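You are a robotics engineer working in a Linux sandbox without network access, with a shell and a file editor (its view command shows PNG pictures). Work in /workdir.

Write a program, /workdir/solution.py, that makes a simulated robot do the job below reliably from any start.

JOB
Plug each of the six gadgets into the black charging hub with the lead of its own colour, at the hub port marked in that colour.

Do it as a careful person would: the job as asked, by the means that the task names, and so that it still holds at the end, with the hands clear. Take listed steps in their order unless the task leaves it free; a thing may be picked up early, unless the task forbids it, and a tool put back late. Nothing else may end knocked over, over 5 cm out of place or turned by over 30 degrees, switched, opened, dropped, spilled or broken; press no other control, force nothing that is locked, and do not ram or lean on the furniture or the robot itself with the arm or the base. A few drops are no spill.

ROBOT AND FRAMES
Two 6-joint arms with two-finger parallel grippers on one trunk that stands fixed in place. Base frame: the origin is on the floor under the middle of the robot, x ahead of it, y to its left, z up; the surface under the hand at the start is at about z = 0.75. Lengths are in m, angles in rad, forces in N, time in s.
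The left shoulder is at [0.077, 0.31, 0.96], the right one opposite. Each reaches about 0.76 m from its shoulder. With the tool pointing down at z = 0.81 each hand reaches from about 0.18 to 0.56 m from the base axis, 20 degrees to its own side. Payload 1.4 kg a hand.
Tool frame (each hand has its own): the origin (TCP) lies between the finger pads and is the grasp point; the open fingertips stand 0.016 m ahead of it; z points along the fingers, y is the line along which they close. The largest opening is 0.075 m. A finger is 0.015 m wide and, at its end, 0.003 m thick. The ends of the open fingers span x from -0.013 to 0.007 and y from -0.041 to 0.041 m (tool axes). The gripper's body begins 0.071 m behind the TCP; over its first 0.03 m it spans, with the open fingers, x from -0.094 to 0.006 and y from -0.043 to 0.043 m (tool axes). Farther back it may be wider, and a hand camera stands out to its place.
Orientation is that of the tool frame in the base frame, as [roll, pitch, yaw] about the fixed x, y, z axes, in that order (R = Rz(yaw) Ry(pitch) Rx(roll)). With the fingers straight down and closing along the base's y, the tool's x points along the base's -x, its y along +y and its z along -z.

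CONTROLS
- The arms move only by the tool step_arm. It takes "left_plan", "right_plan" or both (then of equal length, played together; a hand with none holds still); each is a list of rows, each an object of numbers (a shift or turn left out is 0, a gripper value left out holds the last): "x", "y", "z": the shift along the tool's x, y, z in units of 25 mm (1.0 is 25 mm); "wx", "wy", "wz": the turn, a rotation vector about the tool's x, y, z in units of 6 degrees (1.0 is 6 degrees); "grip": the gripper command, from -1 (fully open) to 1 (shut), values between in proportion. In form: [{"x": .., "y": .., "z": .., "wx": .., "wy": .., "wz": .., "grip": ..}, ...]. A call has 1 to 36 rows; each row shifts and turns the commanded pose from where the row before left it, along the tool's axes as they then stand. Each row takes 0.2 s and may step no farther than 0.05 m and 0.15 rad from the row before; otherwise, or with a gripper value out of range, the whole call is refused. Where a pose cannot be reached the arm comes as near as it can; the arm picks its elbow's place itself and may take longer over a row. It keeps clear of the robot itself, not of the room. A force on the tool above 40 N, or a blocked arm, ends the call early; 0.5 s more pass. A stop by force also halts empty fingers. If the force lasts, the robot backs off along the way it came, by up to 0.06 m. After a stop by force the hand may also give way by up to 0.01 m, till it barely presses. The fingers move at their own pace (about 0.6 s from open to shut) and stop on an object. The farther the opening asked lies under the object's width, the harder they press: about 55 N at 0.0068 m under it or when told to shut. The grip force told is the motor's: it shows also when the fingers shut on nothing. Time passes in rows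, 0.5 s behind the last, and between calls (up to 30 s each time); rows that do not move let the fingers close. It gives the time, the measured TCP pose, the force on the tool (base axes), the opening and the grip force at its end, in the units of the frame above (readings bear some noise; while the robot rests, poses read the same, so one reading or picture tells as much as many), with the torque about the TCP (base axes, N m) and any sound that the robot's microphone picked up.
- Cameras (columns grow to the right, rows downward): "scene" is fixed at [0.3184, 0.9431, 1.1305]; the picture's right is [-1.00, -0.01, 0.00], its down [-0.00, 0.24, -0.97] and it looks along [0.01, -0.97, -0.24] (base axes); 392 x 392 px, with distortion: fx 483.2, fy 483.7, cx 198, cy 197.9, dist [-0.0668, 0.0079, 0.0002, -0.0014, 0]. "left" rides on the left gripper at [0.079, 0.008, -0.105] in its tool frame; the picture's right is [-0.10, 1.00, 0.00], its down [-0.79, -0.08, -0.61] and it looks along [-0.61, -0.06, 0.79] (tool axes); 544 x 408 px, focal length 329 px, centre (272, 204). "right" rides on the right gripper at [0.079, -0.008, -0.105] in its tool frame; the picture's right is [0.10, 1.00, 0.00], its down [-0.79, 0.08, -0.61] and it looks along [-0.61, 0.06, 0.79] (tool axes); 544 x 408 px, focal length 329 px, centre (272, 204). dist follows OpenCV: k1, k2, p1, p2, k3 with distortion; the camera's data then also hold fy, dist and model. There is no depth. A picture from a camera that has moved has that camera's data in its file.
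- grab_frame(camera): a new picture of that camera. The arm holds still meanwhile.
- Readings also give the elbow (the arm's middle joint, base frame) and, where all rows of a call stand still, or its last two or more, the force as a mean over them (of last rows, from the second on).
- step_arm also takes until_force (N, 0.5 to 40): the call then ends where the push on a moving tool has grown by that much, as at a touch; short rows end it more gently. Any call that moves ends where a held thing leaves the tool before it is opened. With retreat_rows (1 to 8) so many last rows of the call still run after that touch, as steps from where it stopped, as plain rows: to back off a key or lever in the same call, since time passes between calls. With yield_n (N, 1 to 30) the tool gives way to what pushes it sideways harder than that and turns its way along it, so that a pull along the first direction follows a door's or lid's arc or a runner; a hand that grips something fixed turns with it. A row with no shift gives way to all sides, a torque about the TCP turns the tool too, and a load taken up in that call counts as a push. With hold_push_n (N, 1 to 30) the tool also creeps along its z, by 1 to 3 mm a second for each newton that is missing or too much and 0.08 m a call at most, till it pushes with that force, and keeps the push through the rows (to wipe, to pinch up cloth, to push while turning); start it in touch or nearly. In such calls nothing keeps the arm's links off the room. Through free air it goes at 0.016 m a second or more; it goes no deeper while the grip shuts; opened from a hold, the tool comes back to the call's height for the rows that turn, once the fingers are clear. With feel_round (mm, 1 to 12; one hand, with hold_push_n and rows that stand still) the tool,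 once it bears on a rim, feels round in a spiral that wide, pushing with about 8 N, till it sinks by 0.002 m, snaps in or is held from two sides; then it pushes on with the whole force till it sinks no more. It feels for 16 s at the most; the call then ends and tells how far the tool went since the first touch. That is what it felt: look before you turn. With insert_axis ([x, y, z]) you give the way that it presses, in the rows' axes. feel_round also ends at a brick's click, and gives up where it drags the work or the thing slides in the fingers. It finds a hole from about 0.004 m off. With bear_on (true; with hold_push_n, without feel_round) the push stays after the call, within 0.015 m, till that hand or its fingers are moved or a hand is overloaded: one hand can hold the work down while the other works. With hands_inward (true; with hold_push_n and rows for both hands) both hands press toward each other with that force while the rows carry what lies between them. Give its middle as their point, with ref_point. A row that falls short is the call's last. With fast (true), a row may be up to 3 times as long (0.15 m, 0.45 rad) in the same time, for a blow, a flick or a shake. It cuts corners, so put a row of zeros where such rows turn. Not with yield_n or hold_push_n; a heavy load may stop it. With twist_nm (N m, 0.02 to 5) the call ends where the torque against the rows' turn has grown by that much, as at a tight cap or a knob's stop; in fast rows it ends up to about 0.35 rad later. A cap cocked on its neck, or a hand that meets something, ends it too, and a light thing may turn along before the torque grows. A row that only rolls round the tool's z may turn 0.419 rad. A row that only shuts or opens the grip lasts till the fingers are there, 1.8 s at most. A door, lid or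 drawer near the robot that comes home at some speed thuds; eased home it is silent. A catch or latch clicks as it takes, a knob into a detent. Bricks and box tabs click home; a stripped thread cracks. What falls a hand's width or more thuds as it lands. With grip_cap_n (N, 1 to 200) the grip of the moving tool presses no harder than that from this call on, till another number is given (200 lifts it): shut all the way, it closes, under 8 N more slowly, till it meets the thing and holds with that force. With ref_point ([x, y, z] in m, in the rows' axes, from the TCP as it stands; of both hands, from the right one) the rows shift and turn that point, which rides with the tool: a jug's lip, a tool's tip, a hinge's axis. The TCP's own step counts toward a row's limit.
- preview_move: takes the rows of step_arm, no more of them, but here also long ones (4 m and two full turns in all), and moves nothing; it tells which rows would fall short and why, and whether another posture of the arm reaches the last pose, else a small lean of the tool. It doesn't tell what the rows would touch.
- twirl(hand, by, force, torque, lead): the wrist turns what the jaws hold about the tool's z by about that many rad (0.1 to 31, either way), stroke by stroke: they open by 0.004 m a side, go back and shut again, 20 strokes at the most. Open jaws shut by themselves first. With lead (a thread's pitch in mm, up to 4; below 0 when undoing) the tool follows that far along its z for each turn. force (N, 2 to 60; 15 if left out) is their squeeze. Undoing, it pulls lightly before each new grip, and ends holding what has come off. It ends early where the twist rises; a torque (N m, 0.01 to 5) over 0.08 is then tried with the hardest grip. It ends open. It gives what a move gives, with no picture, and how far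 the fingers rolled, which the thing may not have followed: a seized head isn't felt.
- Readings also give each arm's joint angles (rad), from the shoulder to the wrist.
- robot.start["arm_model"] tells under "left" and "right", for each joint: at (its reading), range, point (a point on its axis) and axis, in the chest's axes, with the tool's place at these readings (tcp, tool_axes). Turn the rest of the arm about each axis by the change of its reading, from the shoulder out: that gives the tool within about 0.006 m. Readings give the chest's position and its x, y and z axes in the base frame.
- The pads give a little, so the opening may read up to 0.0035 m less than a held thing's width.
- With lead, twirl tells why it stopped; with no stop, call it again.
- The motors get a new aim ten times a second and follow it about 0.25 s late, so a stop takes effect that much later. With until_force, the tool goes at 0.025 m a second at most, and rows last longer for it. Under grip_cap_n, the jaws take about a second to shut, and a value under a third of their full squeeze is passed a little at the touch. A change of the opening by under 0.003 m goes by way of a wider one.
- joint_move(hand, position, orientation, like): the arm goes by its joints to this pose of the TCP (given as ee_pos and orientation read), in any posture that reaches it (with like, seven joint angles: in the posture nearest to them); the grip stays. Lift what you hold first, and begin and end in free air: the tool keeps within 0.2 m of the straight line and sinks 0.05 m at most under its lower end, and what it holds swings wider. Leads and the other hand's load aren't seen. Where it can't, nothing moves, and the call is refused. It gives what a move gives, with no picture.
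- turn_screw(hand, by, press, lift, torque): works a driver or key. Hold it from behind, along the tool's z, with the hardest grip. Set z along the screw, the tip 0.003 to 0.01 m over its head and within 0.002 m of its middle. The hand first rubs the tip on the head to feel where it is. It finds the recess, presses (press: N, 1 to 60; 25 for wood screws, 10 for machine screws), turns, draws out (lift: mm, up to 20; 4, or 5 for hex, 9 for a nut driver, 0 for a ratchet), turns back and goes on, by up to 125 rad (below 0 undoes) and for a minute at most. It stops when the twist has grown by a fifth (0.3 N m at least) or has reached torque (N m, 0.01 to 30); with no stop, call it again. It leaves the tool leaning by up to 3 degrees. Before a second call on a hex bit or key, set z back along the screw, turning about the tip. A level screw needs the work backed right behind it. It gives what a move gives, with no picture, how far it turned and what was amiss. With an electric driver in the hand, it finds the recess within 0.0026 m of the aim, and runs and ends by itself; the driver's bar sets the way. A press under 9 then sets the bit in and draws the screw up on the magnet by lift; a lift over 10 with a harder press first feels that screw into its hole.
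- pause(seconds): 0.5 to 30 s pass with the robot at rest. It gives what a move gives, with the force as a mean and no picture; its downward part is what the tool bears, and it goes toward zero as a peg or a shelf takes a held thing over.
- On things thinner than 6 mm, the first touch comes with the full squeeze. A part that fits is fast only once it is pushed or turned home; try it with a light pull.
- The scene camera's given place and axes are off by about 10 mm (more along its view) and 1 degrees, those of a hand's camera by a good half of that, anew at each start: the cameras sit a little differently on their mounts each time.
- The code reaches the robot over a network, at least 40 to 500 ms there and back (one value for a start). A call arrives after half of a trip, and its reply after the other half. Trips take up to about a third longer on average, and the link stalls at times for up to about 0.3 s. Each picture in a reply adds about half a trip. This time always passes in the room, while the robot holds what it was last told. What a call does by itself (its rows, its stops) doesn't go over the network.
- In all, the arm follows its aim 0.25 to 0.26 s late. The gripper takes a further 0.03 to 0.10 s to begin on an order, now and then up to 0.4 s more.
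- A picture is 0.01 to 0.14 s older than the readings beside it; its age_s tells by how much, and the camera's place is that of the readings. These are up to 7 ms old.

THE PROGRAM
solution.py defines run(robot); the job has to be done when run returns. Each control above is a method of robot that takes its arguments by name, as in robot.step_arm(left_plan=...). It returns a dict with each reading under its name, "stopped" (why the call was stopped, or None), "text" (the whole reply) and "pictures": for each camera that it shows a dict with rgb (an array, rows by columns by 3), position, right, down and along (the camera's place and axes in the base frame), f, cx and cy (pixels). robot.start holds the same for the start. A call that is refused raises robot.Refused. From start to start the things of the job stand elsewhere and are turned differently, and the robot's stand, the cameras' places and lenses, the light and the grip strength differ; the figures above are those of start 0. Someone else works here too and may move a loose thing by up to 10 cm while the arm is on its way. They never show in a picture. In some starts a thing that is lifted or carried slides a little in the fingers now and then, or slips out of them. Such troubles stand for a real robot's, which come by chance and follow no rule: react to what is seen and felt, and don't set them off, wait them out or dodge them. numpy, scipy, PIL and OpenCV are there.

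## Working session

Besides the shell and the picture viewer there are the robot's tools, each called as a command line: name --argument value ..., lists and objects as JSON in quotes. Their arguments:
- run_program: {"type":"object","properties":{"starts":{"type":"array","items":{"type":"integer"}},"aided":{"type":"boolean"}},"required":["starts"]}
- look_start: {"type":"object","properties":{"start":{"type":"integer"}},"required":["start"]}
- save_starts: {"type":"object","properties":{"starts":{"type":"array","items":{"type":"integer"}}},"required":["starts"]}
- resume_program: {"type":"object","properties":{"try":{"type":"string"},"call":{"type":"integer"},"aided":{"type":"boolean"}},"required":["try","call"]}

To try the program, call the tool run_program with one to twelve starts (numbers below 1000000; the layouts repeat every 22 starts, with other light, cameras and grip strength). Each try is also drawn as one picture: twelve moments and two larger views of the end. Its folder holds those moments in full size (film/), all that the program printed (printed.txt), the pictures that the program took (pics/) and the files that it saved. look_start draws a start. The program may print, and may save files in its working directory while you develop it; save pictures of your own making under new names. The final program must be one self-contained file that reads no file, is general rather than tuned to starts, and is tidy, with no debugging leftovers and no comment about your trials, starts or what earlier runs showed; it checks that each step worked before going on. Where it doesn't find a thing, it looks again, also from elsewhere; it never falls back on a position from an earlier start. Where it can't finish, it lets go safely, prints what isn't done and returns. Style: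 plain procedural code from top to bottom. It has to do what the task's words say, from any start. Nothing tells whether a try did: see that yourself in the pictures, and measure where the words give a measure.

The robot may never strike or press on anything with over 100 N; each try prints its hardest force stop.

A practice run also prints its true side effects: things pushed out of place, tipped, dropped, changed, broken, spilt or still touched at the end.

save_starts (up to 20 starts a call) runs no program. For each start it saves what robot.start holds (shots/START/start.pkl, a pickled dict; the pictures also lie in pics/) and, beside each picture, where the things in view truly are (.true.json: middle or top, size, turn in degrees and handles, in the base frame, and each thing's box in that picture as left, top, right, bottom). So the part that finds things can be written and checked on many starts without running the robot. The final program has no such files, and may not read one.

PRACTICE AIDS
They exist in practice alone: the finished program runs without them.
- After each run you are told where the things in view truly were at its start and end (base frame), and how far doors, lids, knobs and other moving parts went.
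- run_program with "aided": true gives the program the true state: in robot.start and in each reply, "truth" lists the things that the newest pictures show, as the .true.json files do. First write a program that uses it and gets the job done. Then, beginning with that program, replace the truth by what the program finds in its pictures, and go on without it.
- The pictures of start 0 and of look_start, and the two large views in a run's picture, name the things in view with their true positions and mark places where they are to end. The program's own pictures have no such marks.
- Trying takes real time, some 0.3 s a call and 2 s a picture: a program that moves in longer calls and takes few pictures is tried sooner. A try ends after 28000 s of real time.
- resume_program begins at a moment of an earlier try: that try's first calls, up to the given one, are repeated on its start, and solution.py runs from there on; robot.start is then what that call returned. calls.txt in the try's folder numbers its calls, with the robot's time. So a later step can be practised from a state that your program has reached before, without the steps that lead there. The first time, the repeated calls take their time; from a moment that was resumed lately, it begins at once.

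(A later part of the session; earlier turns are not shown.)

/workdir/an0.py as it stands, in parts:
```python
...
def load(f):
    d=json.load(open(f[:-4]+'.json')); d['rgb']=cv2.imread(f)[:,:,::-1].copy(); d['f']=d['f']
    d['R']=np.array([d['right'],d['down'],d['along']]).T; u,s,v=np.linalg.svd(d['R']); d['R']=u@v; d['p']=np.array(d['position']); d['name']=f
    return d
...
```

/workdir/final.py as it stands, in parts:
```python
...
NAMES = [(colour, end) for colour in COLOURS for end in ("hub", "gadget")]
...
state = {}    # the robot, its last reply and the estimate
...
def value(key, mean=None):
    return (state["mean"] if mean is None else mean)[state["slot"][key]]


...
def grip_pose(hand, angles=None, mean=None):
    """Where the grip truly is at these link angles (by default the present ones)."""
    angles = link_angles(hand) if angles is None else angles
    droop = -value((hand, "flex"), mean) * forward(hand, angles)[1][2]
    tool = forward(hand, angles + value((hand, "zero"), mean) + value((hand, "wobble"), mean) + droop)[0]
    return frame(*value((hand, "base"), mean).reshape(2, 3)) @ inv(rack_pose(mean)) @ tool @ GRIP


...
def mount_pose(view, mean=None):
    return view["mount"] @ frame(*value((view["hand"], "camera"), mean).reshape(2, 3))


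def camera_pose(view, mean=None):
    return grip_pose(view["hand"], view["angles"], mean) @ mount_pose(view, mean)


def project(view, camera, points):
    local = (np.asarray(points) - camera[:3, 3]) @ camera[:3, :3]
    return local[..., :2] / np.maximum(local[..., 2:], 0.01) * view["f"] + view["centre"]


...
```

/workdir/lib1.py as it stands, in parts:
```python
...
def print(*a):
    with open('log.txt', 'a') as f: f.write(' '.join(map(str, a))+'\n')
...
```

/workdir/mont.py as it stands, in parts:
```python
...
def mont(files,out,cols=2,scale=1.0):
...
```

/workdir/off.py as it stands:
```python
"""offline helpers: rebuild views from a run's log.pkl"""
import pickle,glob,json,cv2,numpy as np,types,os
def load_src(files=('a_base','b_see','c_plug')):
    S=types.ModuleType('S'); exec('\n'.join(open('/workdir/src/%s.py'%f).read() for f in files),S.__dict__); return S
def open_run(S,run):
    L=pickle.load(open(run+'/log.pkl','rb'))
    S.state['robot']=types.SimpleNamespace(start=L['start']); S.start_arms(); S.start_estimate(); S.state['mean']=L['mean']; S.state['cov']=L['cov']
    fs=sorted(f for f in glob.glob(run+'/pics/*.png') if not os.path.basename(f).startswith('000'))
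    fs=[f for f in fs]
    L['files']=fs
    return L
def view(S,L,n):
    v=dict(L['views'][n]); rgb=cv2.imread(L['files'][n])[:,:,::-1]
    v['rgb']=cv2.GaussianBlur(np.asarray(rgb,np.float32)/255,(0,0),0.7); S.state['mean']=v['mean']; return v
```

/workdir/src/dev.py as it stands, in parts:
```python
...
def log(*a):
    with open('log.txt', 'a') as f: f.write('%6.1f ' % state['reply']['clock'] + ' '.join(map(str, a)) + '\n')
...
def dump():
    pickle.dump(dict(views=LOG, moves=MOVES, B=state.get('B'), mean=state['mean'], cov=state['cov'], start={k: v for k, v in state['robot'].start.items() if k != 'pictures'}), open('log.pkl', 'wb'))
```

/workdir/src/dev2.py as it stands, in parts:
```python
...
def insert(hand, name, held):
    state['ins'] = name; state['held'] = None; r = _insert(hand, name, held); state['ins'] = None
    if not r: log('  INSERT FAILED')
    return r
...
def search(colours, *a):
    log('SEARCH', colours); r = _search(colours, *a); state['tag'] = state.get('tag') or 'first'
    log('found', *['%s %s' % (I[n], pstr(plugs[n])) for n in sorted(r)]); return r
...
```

```bash
cd /workdir && cat > f.sh <<'E'
# f.sh run pattern nlines width
awk -v a="$2" -v n=$3 'index($0,a)&&!s{s=1} s&&n-->0' /workdir/runs/$1/log.txt | sed 's/stopped in row/row/; s/the arm was //; s/ p0.0 r0.0//g; s/ 4.5 y/ y/g' | cut -c1-${4:-170}
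E
sh f.sh 017_start15 '== Gs!' 7; echo; sh f.sh 017_start16 '== Ru193' 8; echo; sh f.sh 017_start16 '== Bs262' 22; echo; sh f.sh 017_start3 '== Rs-54' 10; echo; grep -h -m1 found runs/017_start18/log.txt runs/017_start21/log.txt | sed 's/ p0.0 r0.0//g; s/ 4.5 y/ y/g'; grep -h survey runs/017*/log.txt | sed 's/{.*}//'
```

```text
 157.6 == Gs! left call 98
 160.4  see 35 ['0.64/0.75'] Gs (-59.7 297.8 y19.7) true (-63.6 296.3 4 y21 t90 h9)
 166.2   picked 0.0113 z 3.2 (-60.5 295.4 27 y21 t90 h9)
 170.6  held 37 w 0.0113 guess [8.5 2.5] NONE true (-65.9 149.0 35 y-0 t90 h9) own False 4
 170.6   INSERT FAILED
 177.2   done (-75.8 147.6 4 y-9 t90 h9)
 179.1  see 38 ['0.85/0.74', '0.70/0.77'] Gs (-73.6 148.3 y-9.8) true (-75.8 147.6 4 y-9 t90 h9) Gu (-87.5 99.4 y-20.2) true (-90.7 99.8 4 y-19 t90 h9)

 271.0 == Ru193 left call 170
 275.1  see 47 []
 275.1   PICK FAILED 0.0281 z 79.6 (-102.8 -84.2 5 y-69 t88 h10)
 275.1   done (-102.8 -84.2 5 y-69 t88 h10)
 279.0  see 48 ['0.90/0.81'] Ru (-98.7 -83.7 y-71.6) true (-102.8 -84.2 5 y-69 t88 h10)
 279.0 == Ru193 left call 174
 283.0  see 49 []
 283.0   PICK FAILED 0.0281 z 73.9 (-102.8 -84.2 5 y-69 t88 h10)

 404.3 == Bs262 left call 244
 407.2  see 71 ['0.83/0.79', '0.81/0.93'] Bs (-49.6 -31.3 y-15.0) true (-51.5 -30.4 4 y-15 t90 h9) Bu (-57.3 -80.5 y-18.4) true (-60.0 -78.0 4 y-17 t90 h9)
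 412.9   picked 0.0114 z 2.7 (-49.4 -32.3 29 y-15 t90 h10)
 420.6   done (-70.9 260.9 5 y31 t86 h13)
 424.1  see 72 ['0.89/0.83'] Bu (-65.2 -68.5 y-52.3) true (-67.6 -68.3 4 y-52 t90 h9)
 424.1 == Bu227 left call 256
 427.7  see 73 ['0.87/0.77'] Bu (-66.6 -70.6 y-52.7) true (-67.6 -68.3 4 y-52 t90 h9)
 433.3   picked 0.0148 z 3.0 (-64.4 -71.2 28 y-52 t91 h9)
 440.9   done (-83.4 232.2 6 y28 t81 h15)
 442.9  see 74 ['0.90/0.82'] Bu (-84.7 234.2 8.0 y-113.1 p0.0 r57.3) true (-83.4 232.2 6 y28 t81 h15)
 442.9 SEARCH ['blue']
 465.1  see 81 ['0.96/0.83', '0.53/0.64'] Bs (-70.9 256.4 6.0 y-141.4 p0.0 r57.3) true (-70.7 257.0 5 y35 t88 h10) Bu (-83.5 236.0 y-133.7) true (-83.4 232.2 6 y28 t81 h1
 465.1 found Bs (-70.9 256.4 6.0 y-141.4 p0.0 r57.3) Bu (-83.5 236.0 y-133.7)

 202.1 == Rs-54 right call 125
 204.6  see 39 ['0.90/0.81', '0.80/0.93'] Rs (-60.3 -250.4 y0.0) true (-63.9 -250.0 4 y-0 t90 h9) Ru (-59.4 -301.9 y0.0) true (-62.2 -300.0 4 y-0 t90 h9)
 210.7   picked 0.0113 z 2.8 (-61.9 -248.0 26 y-0 t90 h9)
 217.9   done (-103.9 -52.8 5 y28 t88 h10)
 221.2  see 40 ['0.89/0.83', '0.88/0.82'] Rs (-61.9 -290.7 y-38.6) true (-103.9 -52.8 5 y28 t88 h10) Ru (-61.4 -290.0 y-37.3) true (-63.1 -290.0 4 y-37 t90 h9)
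 221.2 == Rs-54 right call 137
 224.8  see 41 ['0.92/0.77'] Ru (-61.1 -292.9 y-37.3) true (-63.1 -290.0 4 y-37 t90 h9)
 224.8   PICK FAILED 0.0242 z 76.1 (-103.9 -52.8 5 y28 t88 h10)
 224.8   done (-103.9 -52.8 5 y28 t88 h10)
 228.3  see 42 ['0.87/0.82'] Ru (-60.8 -290.2 y-36.4) true (-63.1 -290.0 4 y-37 t90 h9)

 106.8 found Bs (-60.2 -29.5 y0.0) Bu (-59.7 -79.9 y0.0) Gs (-60.8 299.7 y0.0) Gu (-60.8 249.3 y0.0) Ps (-60.8 139.4 y0.0) Pu (-60.7 189.7 y0.0) Rs (-60.1 -248.8 y0.0) Ru (-59.7 -299.0 y1.3) Ws (-60.1 -189.7 y0.0) Wu (-123.5 260.4 y-175.7) Ys (-61.1 29.7 y0.0) Yu (-60.9 80.0 y0.0)
 102.9 found Bs (-61.2 -29.5 y0.0) Bu (-60.6 -80.0 y0.0) Gs (-60.0 300.3 y0.0) Gu (-60.0 249.6 y0.0) Ps (-60.2 139.5 y0.0) Pu (-60.0 190.5 y0.0) Rs (-61.1 -249.5 y0.0) Ru (-61.2 -300.1 y0.0) Ws (-112.5 223.0 y58.4) Wu (-137.6 207.7 y-96.4) Ys (-61.3 30.1 y0.0) Yu (-61.0 80.5 y0.0)
  77.7 survey  [  82.6  225.2   16.5 -150.   -16.6  150.2   49.5  299.9  -82.6 -225.   -49.5 -299.9] [506.2  -0.  753.6  -2.7]
  72.0 survey  [  82.6  225.5   16.7 -150.5  -16.5  150.7   49.8  300.5  -82.9 -225.6  -49.7 -300.6] [531.1  -0.  754.9 -50.7]
  71.3 survey  [  82.7  225.6   16.5 -150.4  -16.5  150.4   49.6  300.8  -82.7 -225.7  -49.6 -300.9] [473.2   0.  756.1 -56.1]
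  78.6 survey  [  82.2  224.5   16.4 -149.6  -16.5  149.7   49.5  299.3  -82.3 -224.3  -49.4 -298.9] [457.6  -0.  754.1   9. ]
  70.0 survey  [  82.6  225.4   16.6 -150.2  -16.5  150.4   49.6  300.2  -82.7 -225.2  -49.6 -300.2] [477.8  -0.  753.5  39.3]
  75.0 survey  [  82.4  225.    16.5 -150.   -16.5  150.1   49.6  299.9  -82.5 -224.9  -49.5 -300.3] [538.   -0.  752.   30.7]
  72.4 survey  [  82.6  225.    16.5 -150.1  -16.5  150.    49.5  299.9  -82.6 -225.2  -49.5 -300.4] [537.5   0.  754.1   0.5]
  70.6 survey  [  82.8  225.4   16.5 -150.5  -16.5  150.2   49.7  300.6  -82.8 -225.6  -49.8 -300.8] [478.   -0.  753.1  11.6]
```

```bash
cd /workdir && sed -i "s/    fs=\[f for f in fs\]/    fs=sorted(fs,key=lambda f:int(os.path.basename(f).split('_')[0]))/" off.py && cat > w2.py <<'E'
import sys; sys.path.insert(0,'/workdir')
from off import *; from mont import mont
np.set_printoptions(precision=2,suppress=True,linewidth=200)
S=load_src(); ims=[]
for run in sorted(glob.glob('runs/017_*')):
    L=open_run(S,run); R={}
    for n in range(30):
        v=view(S,L,n); 
        if v['tag']: break
        S.state['mean']=L['views'][26]['mean']; cam=S.camera_pose(v); m=np.mean([S.value(k)[1] for k in S.NAMES[::2]])
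        g=S.grip_pose(v['hand'],v['angles'])
        if g[2,3]>0.2: continue
        rgb=cv2.GaussianBlur(v['rgb'],(0,0),1)
        R.setdefault((v['hand'],'near'),[]).append(np.median(rgb[:130].reshape(-1,3),0))
        R.setdefault((v['hand'],'grip'),[]).append(np.median(rgb[345:385,222:322].reshape(-1,3),0))
        for key,p in dict(hubw=S.value(('white','hub'))+(0,0,0.006),plug=(-0.062,m-0.14,0.009)).items():
            u=S.project(v,cam,np.array(p)); tip=S.project(v,S.mount_pose(v),np.zeros(3))
            if 5<u[0]<538 and 5<u[1]<400 and (u[1]<tip[1]-5 or abs(u[0]-tip[0])>35+0.7*(u[1]-tip[1])): R.setdefault((v['hand'],key),[]).append(rgb[int(u[1]+.5),int(u[0]+.5)])
        if n in (22,26): ims.append(cv2.imread(L['files'][n])[::-1,::-1])
    for h in ('left','right'):
        print(run[9:],h[0],*['%s G%.2f r%.2f b%.2f'%(k,(c:=np.median(R[h,k],0))[1],c[0]/c[1],c[2]/c[1]) for k in ('near','grip','hubw','plug') if (h,k) in R],sep=' | ')
mont(ims,'v/a.png',4,0.7)
E
python3 w2.py
```

```text
start0 | l | near G0.21 r1.32 b0.77 | grip G0.11 r1.04 b1.02 | hubw G0.47 r0.96 b1.05 | plug G0.72 r1.00 b1.00
start0 | r | near G0.27 r1.29 b0.76 | grip G0.12 r0.95 b1.05 | hubw G0.54 r0.95 b1.02 | plug G0.82 r0.98 b0.99
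start15 | l | near G0.21 r1.36 b0.70 | grip G0.10 r1.22 b0.77 | hubw G0.43 r1.04 b0.92 | plug G0.70 r1.05 b0.91
start15 | r | near G0.21 r1.38 b0.67 | grip G0.09 r1.19 b0.75 | hubw G0.38 r1.04 b0.95 | plug G0.64 r1.06 b0.91
start16 | l | near G0.25 r1.38 b0.66 | grip G0.11 r0.98 b1.03 | hubw G0.46 r0.97 b1.02 | plug G0.74 r1.05 b0.90
start16 | r | near G0.27 r1.34 b0.69 | grip G0.12 r0.99 b1.03 | hubw G0.52 r0.97 b1.02 | plug G0.82 r1.04 b0.91
start18 | l | near G0.27 r1.23 b0.74 | grip G0.51 r0.94 b0.91 | hubw G0.45 r0.95 b1.02 | plug G0.86 r0.94 b0.96
start18 | r | near G0.26 r1.35 b0.70 | grip G0.08 r1.05 b0.94 | hubw G0.48 r1.00 b0.98 | plug G0.81 r1.00 b0.94
start2 | l | near G0.28 r1.31 b0.73 | grip G0.11 r1.09 b0.88 | hubw G0.52 r1.00 b0.96 | plug G0.79 r1.00 b0.96
start2 | r | near G0.26 r1.34 b0.71 | grip G0.12 r1.05 b0.92 | hubw G0.47 r1.01 b0.95 | plug G0.72 r1.01 b0.97
start21 | l | near G0.26 r1.19 b0.75 | grip G0.10 r1.01 b0.90 | hubw G0.47 r0.91 b0.99 | plug G0.78 r0.91 b0.99
start21 | r | near G0.32 r1.30 b0.77 | grip G0.14 r1.02 b0.90 | hubw G0.55 r0.98 b0.97 | plug G0.96 r0.99 b0.97
start3 | l | near G0.26 r1.27 b0.72 | grip G0.42 r0.98 b0.90 | hubw G0.42 r0.97 b1.01 | plug G0.75 r0.97 b0.96
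start3 | r | near G0.27 r1.43 b0.67 | grip G0.10 r1.16 b0.88 | hubw G0.45 r1.06 b0.93 | plug G0.76 r1.06 b0.92
start5 | l | near G0.21 r1.40 b0.68 | grip G0.11 r1.03 b1.01 | hubw G0.47 r1.01 b1.00 | plug G0.63 r1.09 b0.91
start5 | r | near G0.23 r1.38 b0.68 | grip G0.10 r1.00 b0.99 | hubw G0.52 r0.99 b1.00 | plug G0.70 r1.07 b0.91
```

View /workdir/v/a.png

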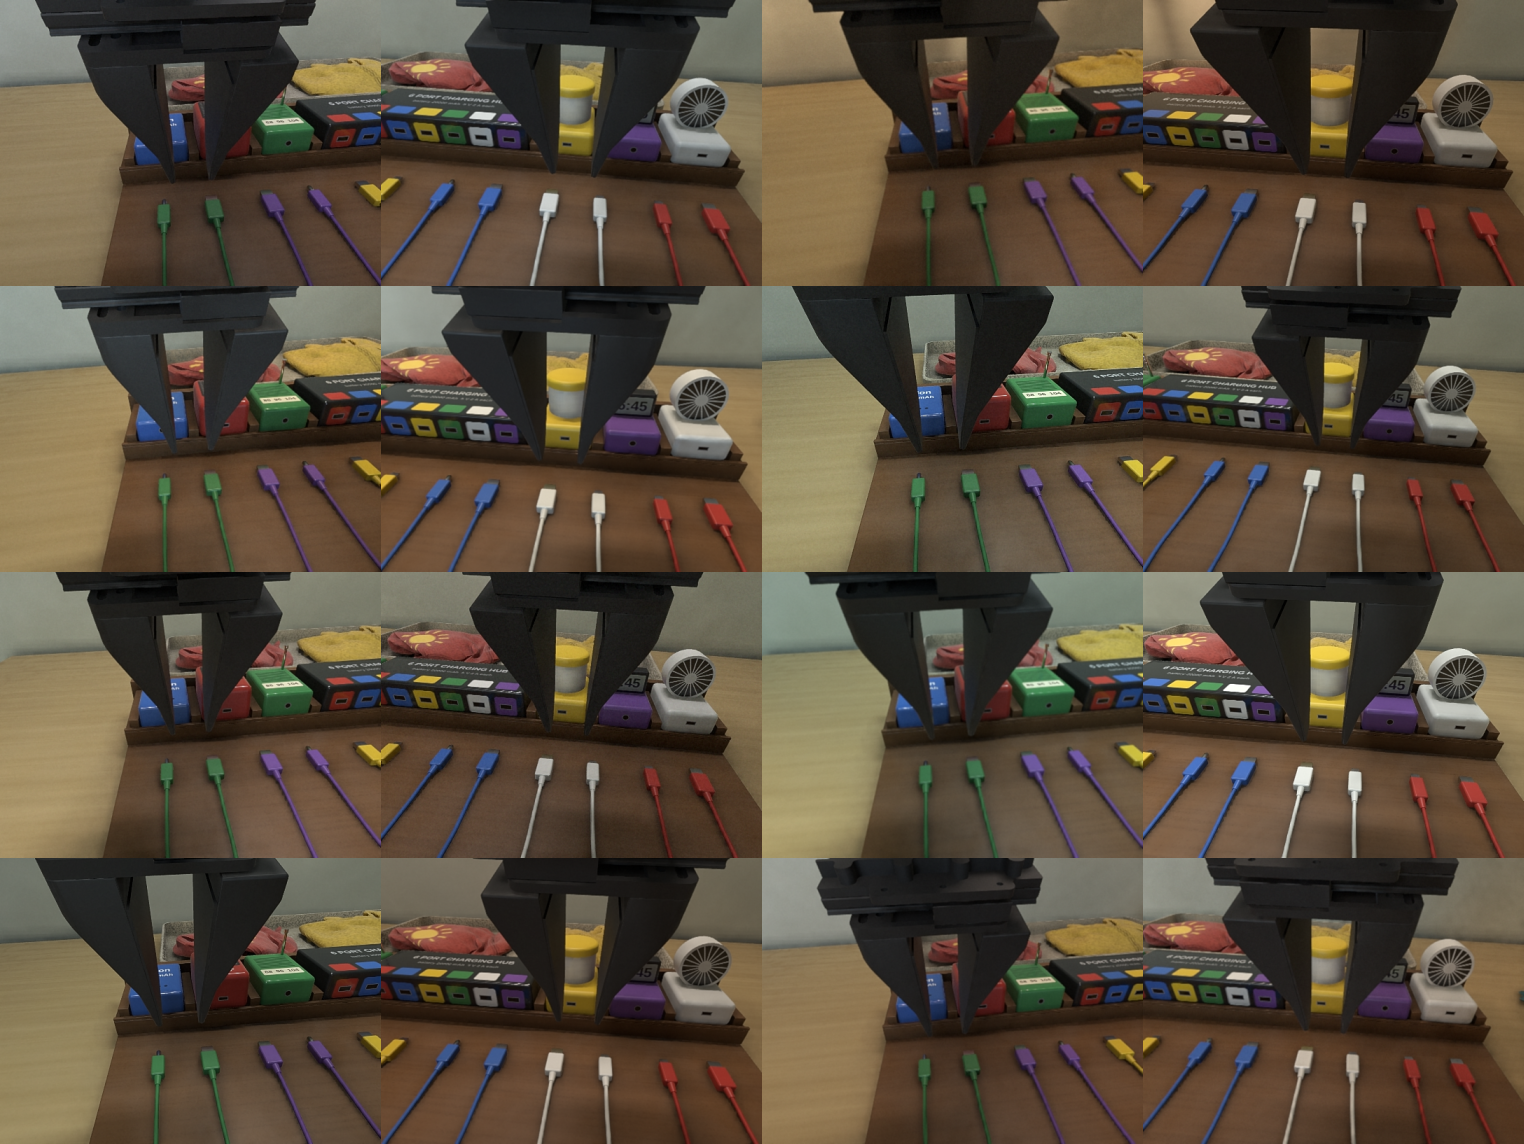

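```bash
cd /workdir && cat > w3.py <<'E'
import sys; sys.path.insert(0,'/workdir')
from off import *; from mont import mont
S=load_src(); D=[]
for run in sorted(glob.glob('runs/017_*')):
    L=open_run(S,run); G={}
    for n in range(22):
        v=view(S,L,n)
        if S.grip_pose(v['hand'],v['angles'])[2,3]<0.2: G.setdefault(v['hand'],[]).append(np.median(v['rgb'][:130].reshape(-1,3),0))
    G={h:np.array([0.33,0.25,0.19])/np.median(g,0) for h,g in G.items()}; seen=set()
    for n,w in enumerate(L['views']):
        if 'guess' in w and w['name'] not in seen:
            seen.add(w['name']); v=view(S,L,n); c=S.project(v,S.mount_pose(v),np.array([0.007,0,0.003])).astype(int); k=v['f']/329
            im=(v['rgb']*G[v['hand']]).astype(np.float32)[c[1]-int(36*k):c[1]+int(34*k),c[0]-int(27*k):c[0]+int(27*k)][::-1,::-1]
            D.append((run,w['name'],cv2.resize(im,(54,70),interpolation=cv2.INTER_NEAREST)))
pickle.dump(D,open('held.pkl','wb')); print(len(D))
E
python3 w3.py; cat > w4.py <<'E'
import pickle,cv2,numpy as np; from mont import mont
D=sorted(pickle.load(open('held.pkl','rb')),key=lambda d:d[1])
H={"red": (-20, 12, 0.3), "yellow": (37, 70, 0.35), "green": (70, 175, 0.15),"blue": (190, 240, 0.2), "purple": (245, 330, 0.15)}
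ims=[]
for run,(c,e),im in D:
    h,s,v=cv2.split(cv2.cvtColor(im,cv2.COLOR_RGB2HSV))
    if c=='white': m=(s<0.3)&(im.min(2)>0.2)
    else: lo,hi,le=H[c]; m=((h-lo)%360<hi-lo)&(s>le)&(v>0.05)
    o=cv2.resize((np.clip(im*2,0,1)**0.8*255).astype(np.uint8)[:,:,::-1],None,fx=2,fy=2); M=cv2.resize(m.astype(np.uint8),None,fx=2,fy=2,interpolation=0)
    o[M>cv2.erode(M,np.ones((3,3)))]=(255,255,0); ims.append(o)
mont(ims,'v/a.png',14,1)
E
python3 w4.py
```

```text
59
```

View /workdir/v/a.png

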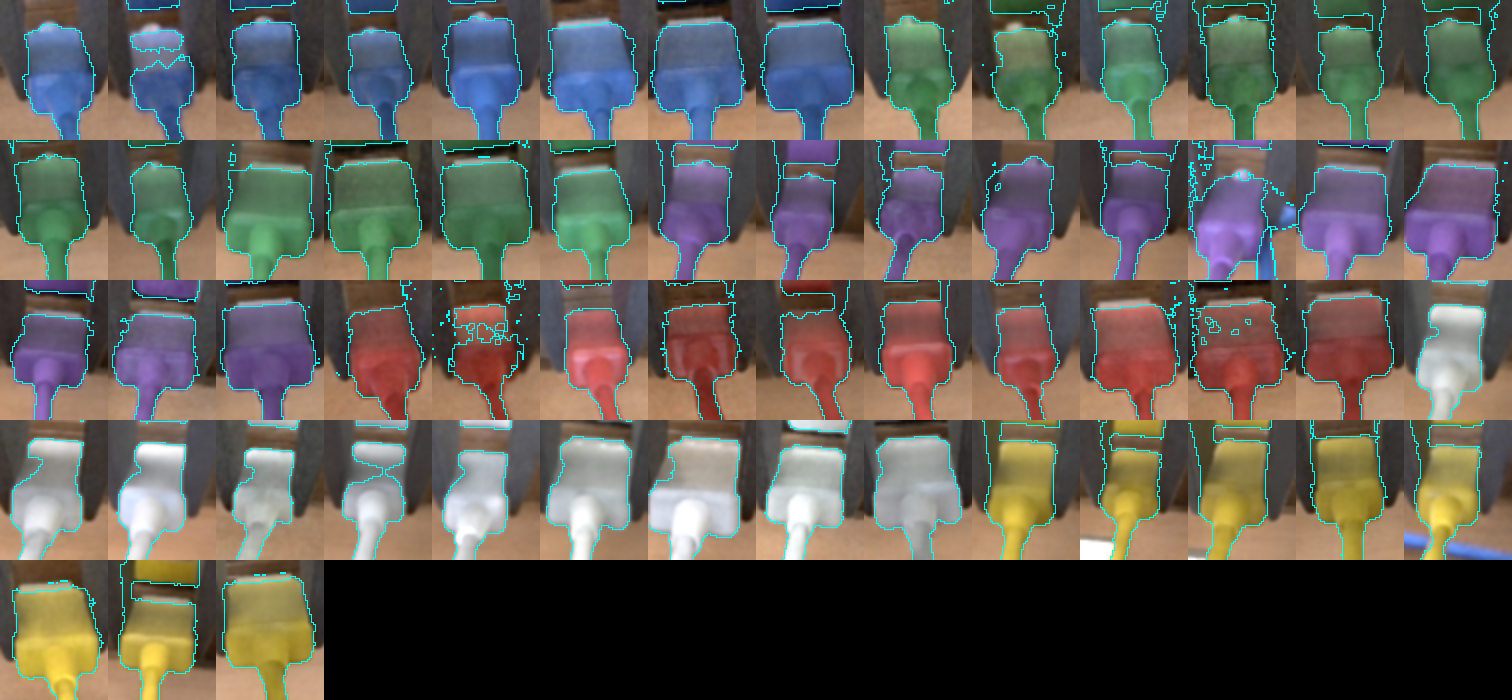

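```bash
cd /workdir && cat > w5.py <<'E'
import sys; sys.path.insert(0,'/workdir')
from off import *; from mont import mont
S=load_src(); ims=[]
H={"red": (-20, 12, 0.35), "yellow": (39, 70, 0.45), "green": (70, 175, 0.17),"blue": (190, 240, 0.25), "purple": (248, 330, 0.17)}
C=dict(red=(0,0,255),yellow=(0,255,255),green=(0,255,0),blue=(255,100,0),purple=(255,0,200),white=(255,255,255))
for r,n in (('16',74),('18',22),('21',22),('15',35),('3',40),('0',55)):
    L=open_run(S,'runs/017_start'+r); G={}
    for k in range(22):
        v=view(S,L,k)
        if S.grip_pose(v['hand'],v['angles'])[2,3]<0.2: G.setdefault(v['hand'],[]).append(np.median(v['rgb'][:130].reshape(-1,3),0))
    v=view(S,L,n); im=(v['rgb']*np.array([0.33,0.25,0.19])/np.median(G[v['hand']],0)).astype(np.float32)[:250][::-1,::-1]
    h,s,b=cv2.split(cv2.cvtColor(im,cv2.COLOR_RGB2HSV)); o=(np.clip(im*1.4,0,1)*255).astype(np.uint8)[:,:,::-1]; p=o//3
    for c,(lo,hi,le) in H.items(): p[((h-lo)%360<hi-lo)&(s>le)&(b>0.06)]=C[c]
    p[(s<0.3)&(im.min(2)>0.2)]=128; p[(s<0.3)&(im.min(2)>0.3)]=255
    ims+=[o,p]
mont(ims,'v/a.png',4,0.72)
E
python3 w5.py; sh f.sh 017_start0 '== Rs175' 14
```

```text
 254.2 == Rs175 left call 148
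 257.6   innov 43 3 [-1.5 -1.1  0. ]
 257.6  see 43 ['0.97/0.81', '0.87/0.97'] Rs (-103.5 -59.3 y26.6) true (-108.8 -62.6 5 y27 t88 h10) Ru (-101.3 -107.1 y12.9) true (-105.1 -107.7 4 y13 t90 h9)
 264.2   picked 0.0112 z 4.5 (-109.8 -63.6 23 y28 t89 h10)
 272.1   done (-110.8 179.4 10 y48 t87 h13)
 278.4  see 44 ['0.94/0.81', '0.94/0.83'] Rs (-97.5 -95.9 y-48.4) true (-110.8 179.4 10 y48 t87 h13) Ru (-97.0 -95.2 y-47.1) true (-101.1 -96.7 5 y-45 t88 h10)
 278.4 == Rs! left call 161
 286.9   innov 45 3 [1.7 1.  0.6]
 286.9  see 45 ['0.90/0.77'] Ru (-98.3 -99.8 y-45.0) true (-101.1 -96.7 5 y-45 t88 h10)
 286.9   PICK FAILED 0.0242 z 221.7 (-110.8 179.4 10 y48 t87 h13)
 286.9   done (-110.8 179.4 10 y48 t87 h13)
 290.6  see 46 ['0.95/0.82'] Ru (-97.4 -95.6 y-46.3) true (-101.1 -96.7 5 y-45 t88 h10)
 290.6 SEARCH ['red']
 298.8  see 47 ['0.93/0.80', '0.94/0.80'] Rs (-99.0 -96.4 y-46.3) true (-110.8 179.4 10 y48 t87 h13) Ru (-98.5 -96.5 y-45.0) true (-101.1 -96.7 5 y-45 t88 h10)
```

View /workdir/v/a.png

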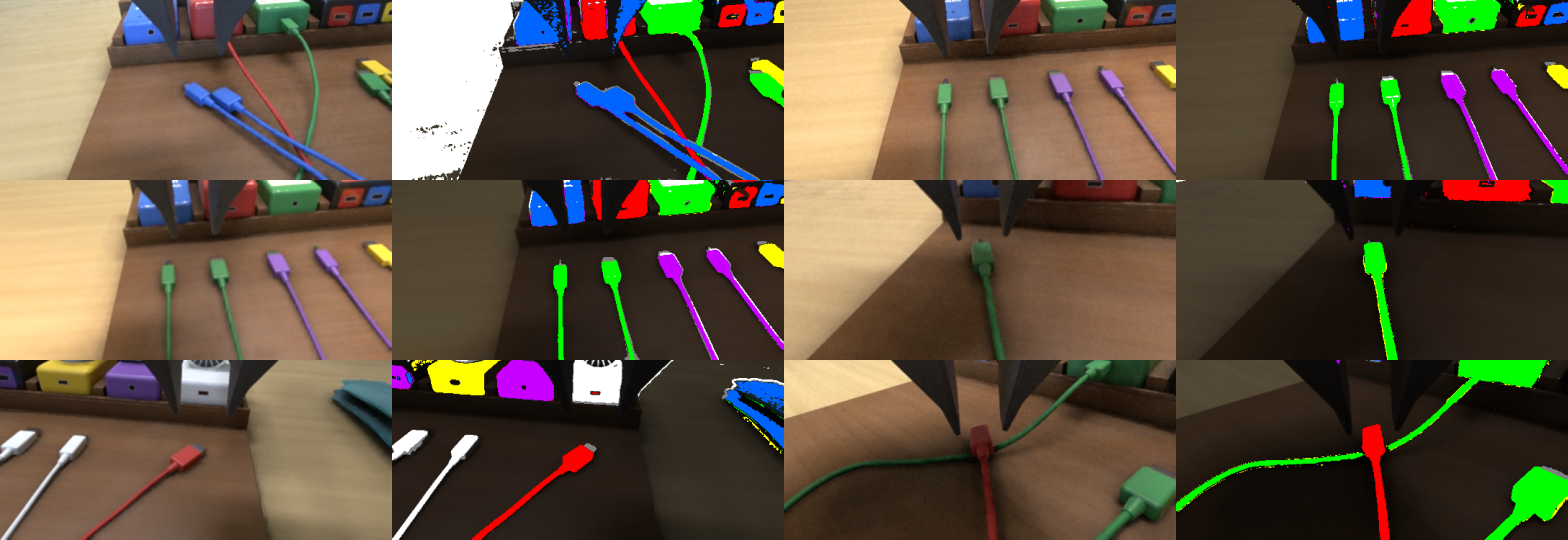

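```bash
cd /workdir && grep -h -B3 -A4 -m1 'MOVE FAILED' runs/017_start3/log.txt runs/017_start15/log.txt | cut -c1-190; cat runs/017*/log.txt | grep -o "\['.*" | sed 's/[0-9.]\+/N/g; s/left\|right/H/g' | sort | uniq -c | sort -rn | cut -c1-260; python3 - <<'E'
import re,glob,numpy as np
np.set_printoptions(precision=1,suppress=True)
for f in sorted(glob.glob('/workdir/runs/017*/log.txt')):
    R=[];first=False
    for l in open(f):
        if ' held ' in l: first=True
        m=re.search(r'near \[(.*?)\] \((\S+) (\S+) (\S+)',l)
        if m and first:
            first=False; o=np.array(m[1].split(),float); t=np.array(m.groups()[1:],float)
            ys=np.array([-82.5,-49.5,-16.5,16.5,49.5,82.5,-300,-225,-150,150,225,300]); t[1]-=ys[abs(ys-t[1]).argmin()]
            R.append(np.r_[o,t-[-15,0,37]-o])
    if R: print(f[14:25],len(R),'servo',np.mean(R,0)[:3],np.std(R,0)[:3],'true-model',np.mean(R,0)[3:],np.std(R,0)[3:])
E
```

```text
 737.9        ['heard: snap']
 737.9    push 13 [ 8.3 -0.2 -0.7] (-11.0 -81.3 36 y-0 t92 h11) [-11.8, 1.3, -1.5]
 742.5   done (-11.0 -81.3 36 y-0 t93 h11)
 746.3   MOVE FAILED (-141.2 57.7 75.0 y0.0 p-5.7 r0.0)
 746.3  see 92 []
 746.3 SEARCH ['purple']
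 755.6  see 95 ['0.84/0.90'] Ps (-59.5 -125.3 4.5 y2.1 p0.0 r0.0) true (-61.2 -123.0 5 y1 t86 h12)
 755.6 found Ps (-59.5 -125.3 4.5 y2.1 p0.0 r0.0)
--
 641.1  held 109 w 0.0113 guess [7.5 2.5] NONE true (-67.8 300.1 35 y1 t90 h9) own False 2
 641.1   INSERT FAILED
 647.7   done (-76.6 296.7 5 y38 t87 h10)
 647.7   MOVE FAILED (-103.5 -80.2 75.0 y0.0 p-5.7 r0.0)
 647.7  see 110 ['0.70/0.84'] Bs (-71.5 296.4 4.5 y41.6 p0.0 r0.0) true (-76.6 296.7 5 y38 t87 h10)
 647.7 SEARCH ['blue']
 670.6  see 116 ['0.87/0.80', '0.78/0.84'] Bs (-73.5 296.6 4.5 y38.6 p0.0 r0.0) true (-76.6 296.7 5 y38 t87 h10) Bu (-84.1 -41.5 4.5 y-65.2 p0.0 r0.0) true (-87.2 -42.1 5 y-61 t85 h13)
 670.6 found Bs (-73.5 296.6 4.5 y38.6 p0.0 r0.0) Bu (-84.1 -41.5 4.5 y-65.2 p0.0 r0.0)
    249 ['N/N', 'N/N'] Ps (-N -N N y-N pN rN) true (-N -N N y-N tN hN) Pu (-N -N N y-N pN rN) true (-N -N N y-N tN hN)
    230 ['N/N'] Ru (-N -N N y-N pN rN) true (-N -N N y-N tN hN)
    119 ['stopped in row N (H hand): the arm was blocked;=']
    102 ['N/N', 'N/N'] Ru (-N -N N y-N pN rN) true (-N -N N yN tN hN)
     90 ['N/N'] Ru (-N -N N y-N pN rN) true (-N -N N yN tN hN)
     58 ['N/N', 'N/N'] Ps (-N -N N y-N pN rN) true (-N -N N y-N tN hN) Pu (-N -N N yN pN rN) true (-N -N N y-N tN hN)
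     54 ['N/N', 'N/N'] Ps (-N -N N y-N pN rN) true (-N -N N y-N tN hN) Pu (-N -N N yN pN rN) true (-N -N N yN tN hN)
     41 ['heard: snap', 'stopped in row N (H hand): the arm was blocked;=']
     41 ['N/N', 'N/N'] Ps (-N -N N yN pN rN) true (-N -N N yN tN hN) Pu (-N -N N yN pN rN) true (-N -N N yN tN hN)
     38 ['N/N', 'N/N'] Rs (-N -N N y-N pN rN) true (-N N N yN tN hN) Ru (-N -N N y-N pN rN) true (-N -N N y-N tN hN)
     33 ['red']
     30 ['N/N', 'N/N'] Rs (-N N N yN pN rN) true (-N N N yN tN hN) Ru (-N -N N y-N pN rN) true (-N -N N y-N tN hN)
     27 ['N/N'] Pu (-N N N yN pN rN) true (-N N N yN tN hN)
     22 ['N/N', 'N/N'] Ps (-N -N N yN pN rN) true (-N -N N yN tN hN) Pu (-N -N N y-N pN rN) true (-N -N N y-N tN hN)
     21 ['N/N', 'N/N'] Rs (-N -N N yN pN rN) true (-N -N N yN tN hN) Ru (-N -N N yN pN rN) true (-N -N N yN tN hN)
     20 ['N/N', 'N/N'] Bs (-N N N y-N pN rN) true (-N N N y-N tN hN) Bu (-N N N yN pN rN) true (-N N N yN tN hN)
     16 ['N/N'] Gs (-N N N yN pN rN) true (-N N N yN tN hN)
     15 ['N/N'] Rs (-N N N yN pN rN) true (-N N N yN tN hN)
     14 ['heard: snap']
     14 ['N/N', 'N/N'] Bs (-N -N N yN pN rN) true (-N -N N y-N tN hN) Bu (-N -N N yN pN rN) true (-N -N N yN tN hN)
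     12 ['N/N', 'N/N'] Ps (-N N N y-N pN rN) true (-N N N y-N tN hN) Pu (-N N N y-N pN rN) true (-N N N y-N tN hN)
     11 ['N/N'] Bu (-N -N N y-N pN rN) true (-N -N N y-N tN hN)
     11 ['N/N', 'N/N'] Ws (-N -N N yN pN rN) true - Wu (-N -N N yN pN rN) true -
     11 ['N/N', 'N/N'] Gs (-N N N y-N pN rN) true (-N N N y-N tN hN) Gu (-N N N y-N pN rN) true (-N N N y-N tN hN)
     10 ['N/N'] Yu (-N N N yN pN rN) true (-N N N yN tN hN)
     10 ['N/N', 'N/N'] Rs (-N N N yN pN rN) true (-N N N yN tN hN) Ru (-N N N yN pN rN) true (-N N N yN tN hN)
     10 ['N/N', 'N/N'] Gs (-N N N yN pN rN) true (-N N N yN tN hN) Gu (-N N N yN pN rN) true (-N N N yN tN hN)
      8 ['stopped in row N (H hand): the arm was blocked (hand on something outside);=']
      8 ['red', 'yellow', 'green', 'blue', 'purple', 'white']
      8 ['N/N'] Ws (-N -N N y-N pN rN) true -
      8 ['N/N'] Gu (-N N N y-N pN rN) true (-N N N y-N tN hN)
      8 ['N/N'] Bu (-N N N y-N pN rN) true (-N N N y-N tN hN)
      8 ['N/N', 'N/N'] Rs (-N -N N yN pN rN) true (-N -N N y-N tN hN) Ru (-N -N N yN pN rN) true (-N -N N y-N tN hN)
      8 ['N/N', 'N/N'] Ps (-N N N yN pN rN) true (-N N N y-N tN hN) Pu (-N N N yN pN rN) true (-N N N y-N tN hN)
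      8 ['N/N', 'N/N'] Gs (-N N N yN pN rN) true (-N N N y-N tN hN) Gu (-N N N yN pN rN) true (-N N N y-N tN hN)
      8 ['N/N', 'N/N'] Bs (-N -N N y-N pN rN) true (-N -N N y-N tN hN) Bu (-N -N N y-N pN rN) true (-N -N N y-N tN hN)
      7 ['N/N', 'N/N'] Ps (-N N N yN pN rN) true (-N N N yN tN hN) Pu (-N N N yN pN rN) true (-N N N yN tN hN)
      6 ['N/N'] Ru (-N N N y-N pN rN) true (-N N N y-N tN hN)
      5 ['N/N', 'N/N'] Ps (-N -N N yN pN rN) true (-N -N N yN tN hN) Pu (-N -N N yN pN rN) true (-N -N N y-N tN hN)
      5 ['N/N', 'N/N'] Ps (-N -N N y-N pN rN) true (-N -N N y-N tN hN) Pu (-N -N N y-N pN rN) true (-N -N N yN tN hN)
      5 ['N/N', 'N/N'] Bs (-N N N yN pN rN) true (-N N N yN tN hN) Bu (-N N N yN pN rN) true (-N N N yN tN hN)
      4 ['blue']
      4 ['N/N'] Ps (-N -N N y-N pN rN) true (-N -N N y-N tN hN)
      4 ['N/N', 'N/N'] Gs (-N N N y-N pN rN) true (-N N N y-N tN hN) Gu (-N N N yN pN rN) true (-N N N yN tN hN)
      4 ['N/N', 'N/N', 'N/N'] Ps (-N -N N y-N pN rN) true (-N -N N y-N tN hN) Pu (-N -N N y-N pN rN) true (-N -N N y-N tN hN)
      3 ['N/N'] Wu (-N -N N yN pN rN) true -
      3 ['N/N', 'N/N'] Ru (-N -N N y-N pN rN) true (-N -N N y-N tN hN)
      3 ['N/N', 'N/N'] Rs (-N -N N y-N pN rN) true (-N -N N yN tN hN) Ru (-N -N N y-N pN rN) true (-N -N N y-N tN hN)
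      3 ['N/N', 'N/N'] Ps (-N -N N yN pN rN) true (-N -N N yN tN hN) Pu (-N -N N y-N pN rN) true (-N -N N yN tN hN)
      2 ['N/N'] Yu (-N -N N yN pN rN) true (-N -N N yN tN hN)
      2 ['N/N'] Ps (-N -N N yN pN rN) true (-N -N N yN tN hN)
      2 ['N/N', 'N/N'] Ys (-N N N yN pN rN) true (-N N N yN tN hN) Yu (-N N N yN pN rN) true (-N N N yN tN hN)
      2 ['N/N', 'N/N'] Ys (-N N N yN pN rN) true (-N N N y-N tN hN) Yu (-N N N y-N pN rN) true (-N N N y-N tN hN)
      2 ['N/N', 'N/N'] Ys (-N N N y-N pN rN) true (-N N N y-N tN hN) Yu (-N N N y-N pN rN) true (-N N N y-N tN hN)
      2 ['N/N', 'N/N'] Pu (-N N N yN pN rN) true (-N N N yN tN hN)
      2 ['N/N', 'N/N'] Gs (-N N N yN pN rN) true (-N N N yN tN hN) Gu (-N N N y-N pN rN) true (-N N N y-N tN hN)
      2 ['N/N', 'N/N'] Bs (-N N N yN pN rN) true (-N N N yN tN hN) Bu (-N -N N y-N pN rN) true (-N -N N y-N tN hN)
      2 ['N/N', 'N/N'] Bs (-N -N N yN pN rN) true (-N -N N yN tN hN) Bu (-N -N N yN pN rN) true (-N -N N yN tN hN)
      2 ['N/N', 'N/N'] Bs (-N -N N yN pN rN) true (-N -N N y-N tN hN) Bu (-N -N N y-N pN rN) true (-N -N N y-N tN hN)
      2 ['N/N', 'N/N'] Bs (-N -N N y-N pN rN) true (-N -N N y-N tN hN) Bu (-N -N N yN pN rN) true (-N -N N y-N tN hN)
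      2 ['N/N', 'N/N', 'N/N'] Ps (-N N N y-N pN rN) true (-N N N y-N tN hN) Pu (-N N N y-N pN rN) true (-N N N y-N tN hN)
      2 ['N/N', 'N/N', 'N/N'] Ps (-N -N N yN pN rN) true (-N -N N yN tN hN) Pu (-N -N N yN pN rN) true (-N -N N yN tN hN)
      2 ['N/N', 'N/N', 'N/N'] Ps (-N -N N yN pN rN) true (-N -N N yN tN hN) Pu (-N -N N y-N pN rN) true (-N -N N y-N tN hN)
      1 ['purple']
      1 ['N/N'] Ru (-N -N N yN pN rN) true (-N -N N yN tN hN)
      1 ['N/N'] Rs (-N -N N yN pN rN) true (-N -N N yN tN hN)
      1 ['N/N'] Pu (-N -N N y-N pN rN) true (-N -N N y-N tN hN)
      1 ['N/N'] Bu (-N N N y-N pN rN) true (-N N N yN tN hN)
      1 ['N/N'] Bu (-N -N N yN pN rN) true (-N -N N yN tN hN)
      1 ['N/N'] Bs (-N N N yN pN rN) true (-N N N yN tN hN)
      1 ['N/N', 'N/N'] Ys (-N N N yN pN rN) true (-N N N yN tN hN) Yu (-N N N y-N pN rN) true (-N N N y-N tN hN)
      1 ['N/N', 'N/N'] Ys (-N N N yN pN rN) true (-N N N y-N tN hN) Yu (-N N N yN pN rN) true (-N N N y-N tN hN)
      1 ['N/N', 'N/N'] Ys (-N N N y-N pN rN) true (-N N N yN tN hN) Yu (-N N N yN pN rN) true (-N N N y-N tN hN)
      1 ['N/N', 'N/N'] Ys (-N N N y-N pN rN) true (-N N N y-N tN hN) Yu (-N N N yN pN rN) true (-N N N y-N tN hN)
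      1 ['N/N', 'N/N'] Wu (-N -N N yN pN rN) true -
      1 ['N/N', 'N/N'] Ws (-N -N N yN pN rN) true - Wu (-N -N N y-N pN rN) true -
      1 ['N/N', 'N/N'] Rs (-N N N yN pN rN) true (-N N N yN tN hN) Ru (-N N N yN pN rN) true (-N -N N y-N tN hN)
      1 ['N/N', 'N/N'] Rs (-N N N yN pN rN) true (-N N N y-N tN hN) Ru (-N N N yN pN rN) true (-N N N yN tN hN)
      1 ['N/N', 'N/N'] Rs (-N -N N yN pN rN) true (-N -N N yN tN hN) Ru (-N -N N y-N pN rN) true (-N -N N y-N tN hN)
      1 ['N/N', 'N/N'] Ps (-N N N yN pN rN) true (-N -N N y-N tN hN) Pu (-N N N yN pN rN) true (-N N N yN tN hN)
      1 ['N/N', 'N/N'] Ps (-N -N N yN pN rN) true (-N -N N y-N tN hN) Pu (-N -N N yN pN rN) true (-N -N N yN tN hN)
      1 ['N/N', 'N/N'] Ps (-N -N N yN pN rN) true (-N -N N y-N tN hN) Pu (-N -N N y-N pN rN) true (-N -N N y-N tN hN)
      1 ['N/N', 'N/N'] Gs (-N N N y-N pN rN) true (-N N N y-N tN hN) Gu (-N N N yN pN rN) true (-N N N y-N tN hN)
      1 ['N/N', 'N/N'] Bu (-N -N N y-N pN rN) true (-N -N N y-N tN hN)
      1 ['N/N', 'N/N'] Bs (-N N N y-N pN rN) true (-N N N yN tN hN) Bu (-N N N y-N pN rN) true (-N N N yN tN hN)
      1 ['N/N', 'N/N'] Bs (-N -N N y-N pN rN) true (-N N N yN tN hN) Bu (-N -N N y-N pN rN) true (-N -N N y-N tN hN)
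      1 ['N/N', 'N/N', 'N/N'] Rs (-N N N yN pN rN) true (-N N N yN tN hN) Ru (-N N N yN pN rN) true (-N -N N y-N tN hN)
      1 ['N/N', 'N/N', 'N/N'] Rs (-N -N N yN pN rN) true (-N -N N yN tN hN) Ru (-N -N N yN pN rN) true (-N -N N yN tN hN)
      1 ['N/N', 'N/N', 'N/N'] Ps (-N N N yN pN rN) true (-N N N yN tN hN) Pu (-N N N yN pN rN) true (-N N N yN tN hN)
      1 ['N/N', 'N/N', 'N/N'] Ps (-N -N N yN pN rN) true (-N -N N yN tN hN) Pu (-N -N N yN pN rN) true (-N -N N y-N tN hN)
      1 ['N/N', 'N/N', 'N/N'] Ps (-N -N N y-N pN rN) true (-N -N N y-N tN hN) Pu (-N -N N yN pN rN) true (-N -N N yN tN hN)
      1 ['N/N', 'N/N', 'N/N'] Ps (-N -N N y-N pN rN) true (-N -N N y-N tN hN) Pu (-N -N N yN pN rN) true (-N -N N y-N tN hN)
      1 ['N/N', 'N/N', 'N/N'] Bs (-N N N yN pN rN) true (-N N N yN tN hN) Bu (-N N N yN pN rN) true (-N N N yN tN hN)
      1 ['N/N', 'N/N', 'N/N', 'N/N'] Ps (-N -N N yN pN rN) true (-N -N N y-N tN hN) Pu (-N -N N yN pN rN) true (-N -N N yN tN hN)
      1 ['N/N', 'N/N', 'N/N', 'N/N', 'N/N', 'N/N'] Ws (-N N N yN pN rN) true - Wu (-N N N yN pN rN) true -
017_start0/ 12 servo [-11.    0.1   1.1] [0.7 0.8 0.6] true-model [-1.8 -0.3  1.4] [3.  0.6 1.4]
017_start15 2 servo [-12.3  -0.8   1. ] [0.3 0.2 1.1] true-model [-1.5 -0.8  2.5] [0.1 0.8 0.7]
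017_start16 2 servo [-10.8   0.2  -0.1] [0.  0.2 0.2] true-model [-1.7 -0.6  1.6] [1.5 0.7 0.3]
017_start18 10 servo [-11.4   0.1   1. ] [1.  0.9 0.7] true-model [-0.8  0.1  1. ] [1.2 1.1 0.6]
017_start2/ 6 servo [-11.8  -0.3   0.9] [1.1 0.5 0.9] true-model [-3.1 -0.6  1.7] [5.4 0.8 2.2]
017_start21 3 servo [-11.5  -0.3   1.1] [1.1 0.6 0.7] true-model [ 1.1 -0.2 -0.1] [0.7 0.1 0.2]
017_start3/ 10 servo [-11.    0.1   1.6] [0.9 0.6 0.9] true-model [-0.5  0.9  0.7] [1.  0.9 0.6]
017_start5/ 6 servo [-11.5  -0.1   1.2] [0.4 0.6 0.8] true-model [-1.8  1.2  1. ] [1.5 0.6 0.9]
```

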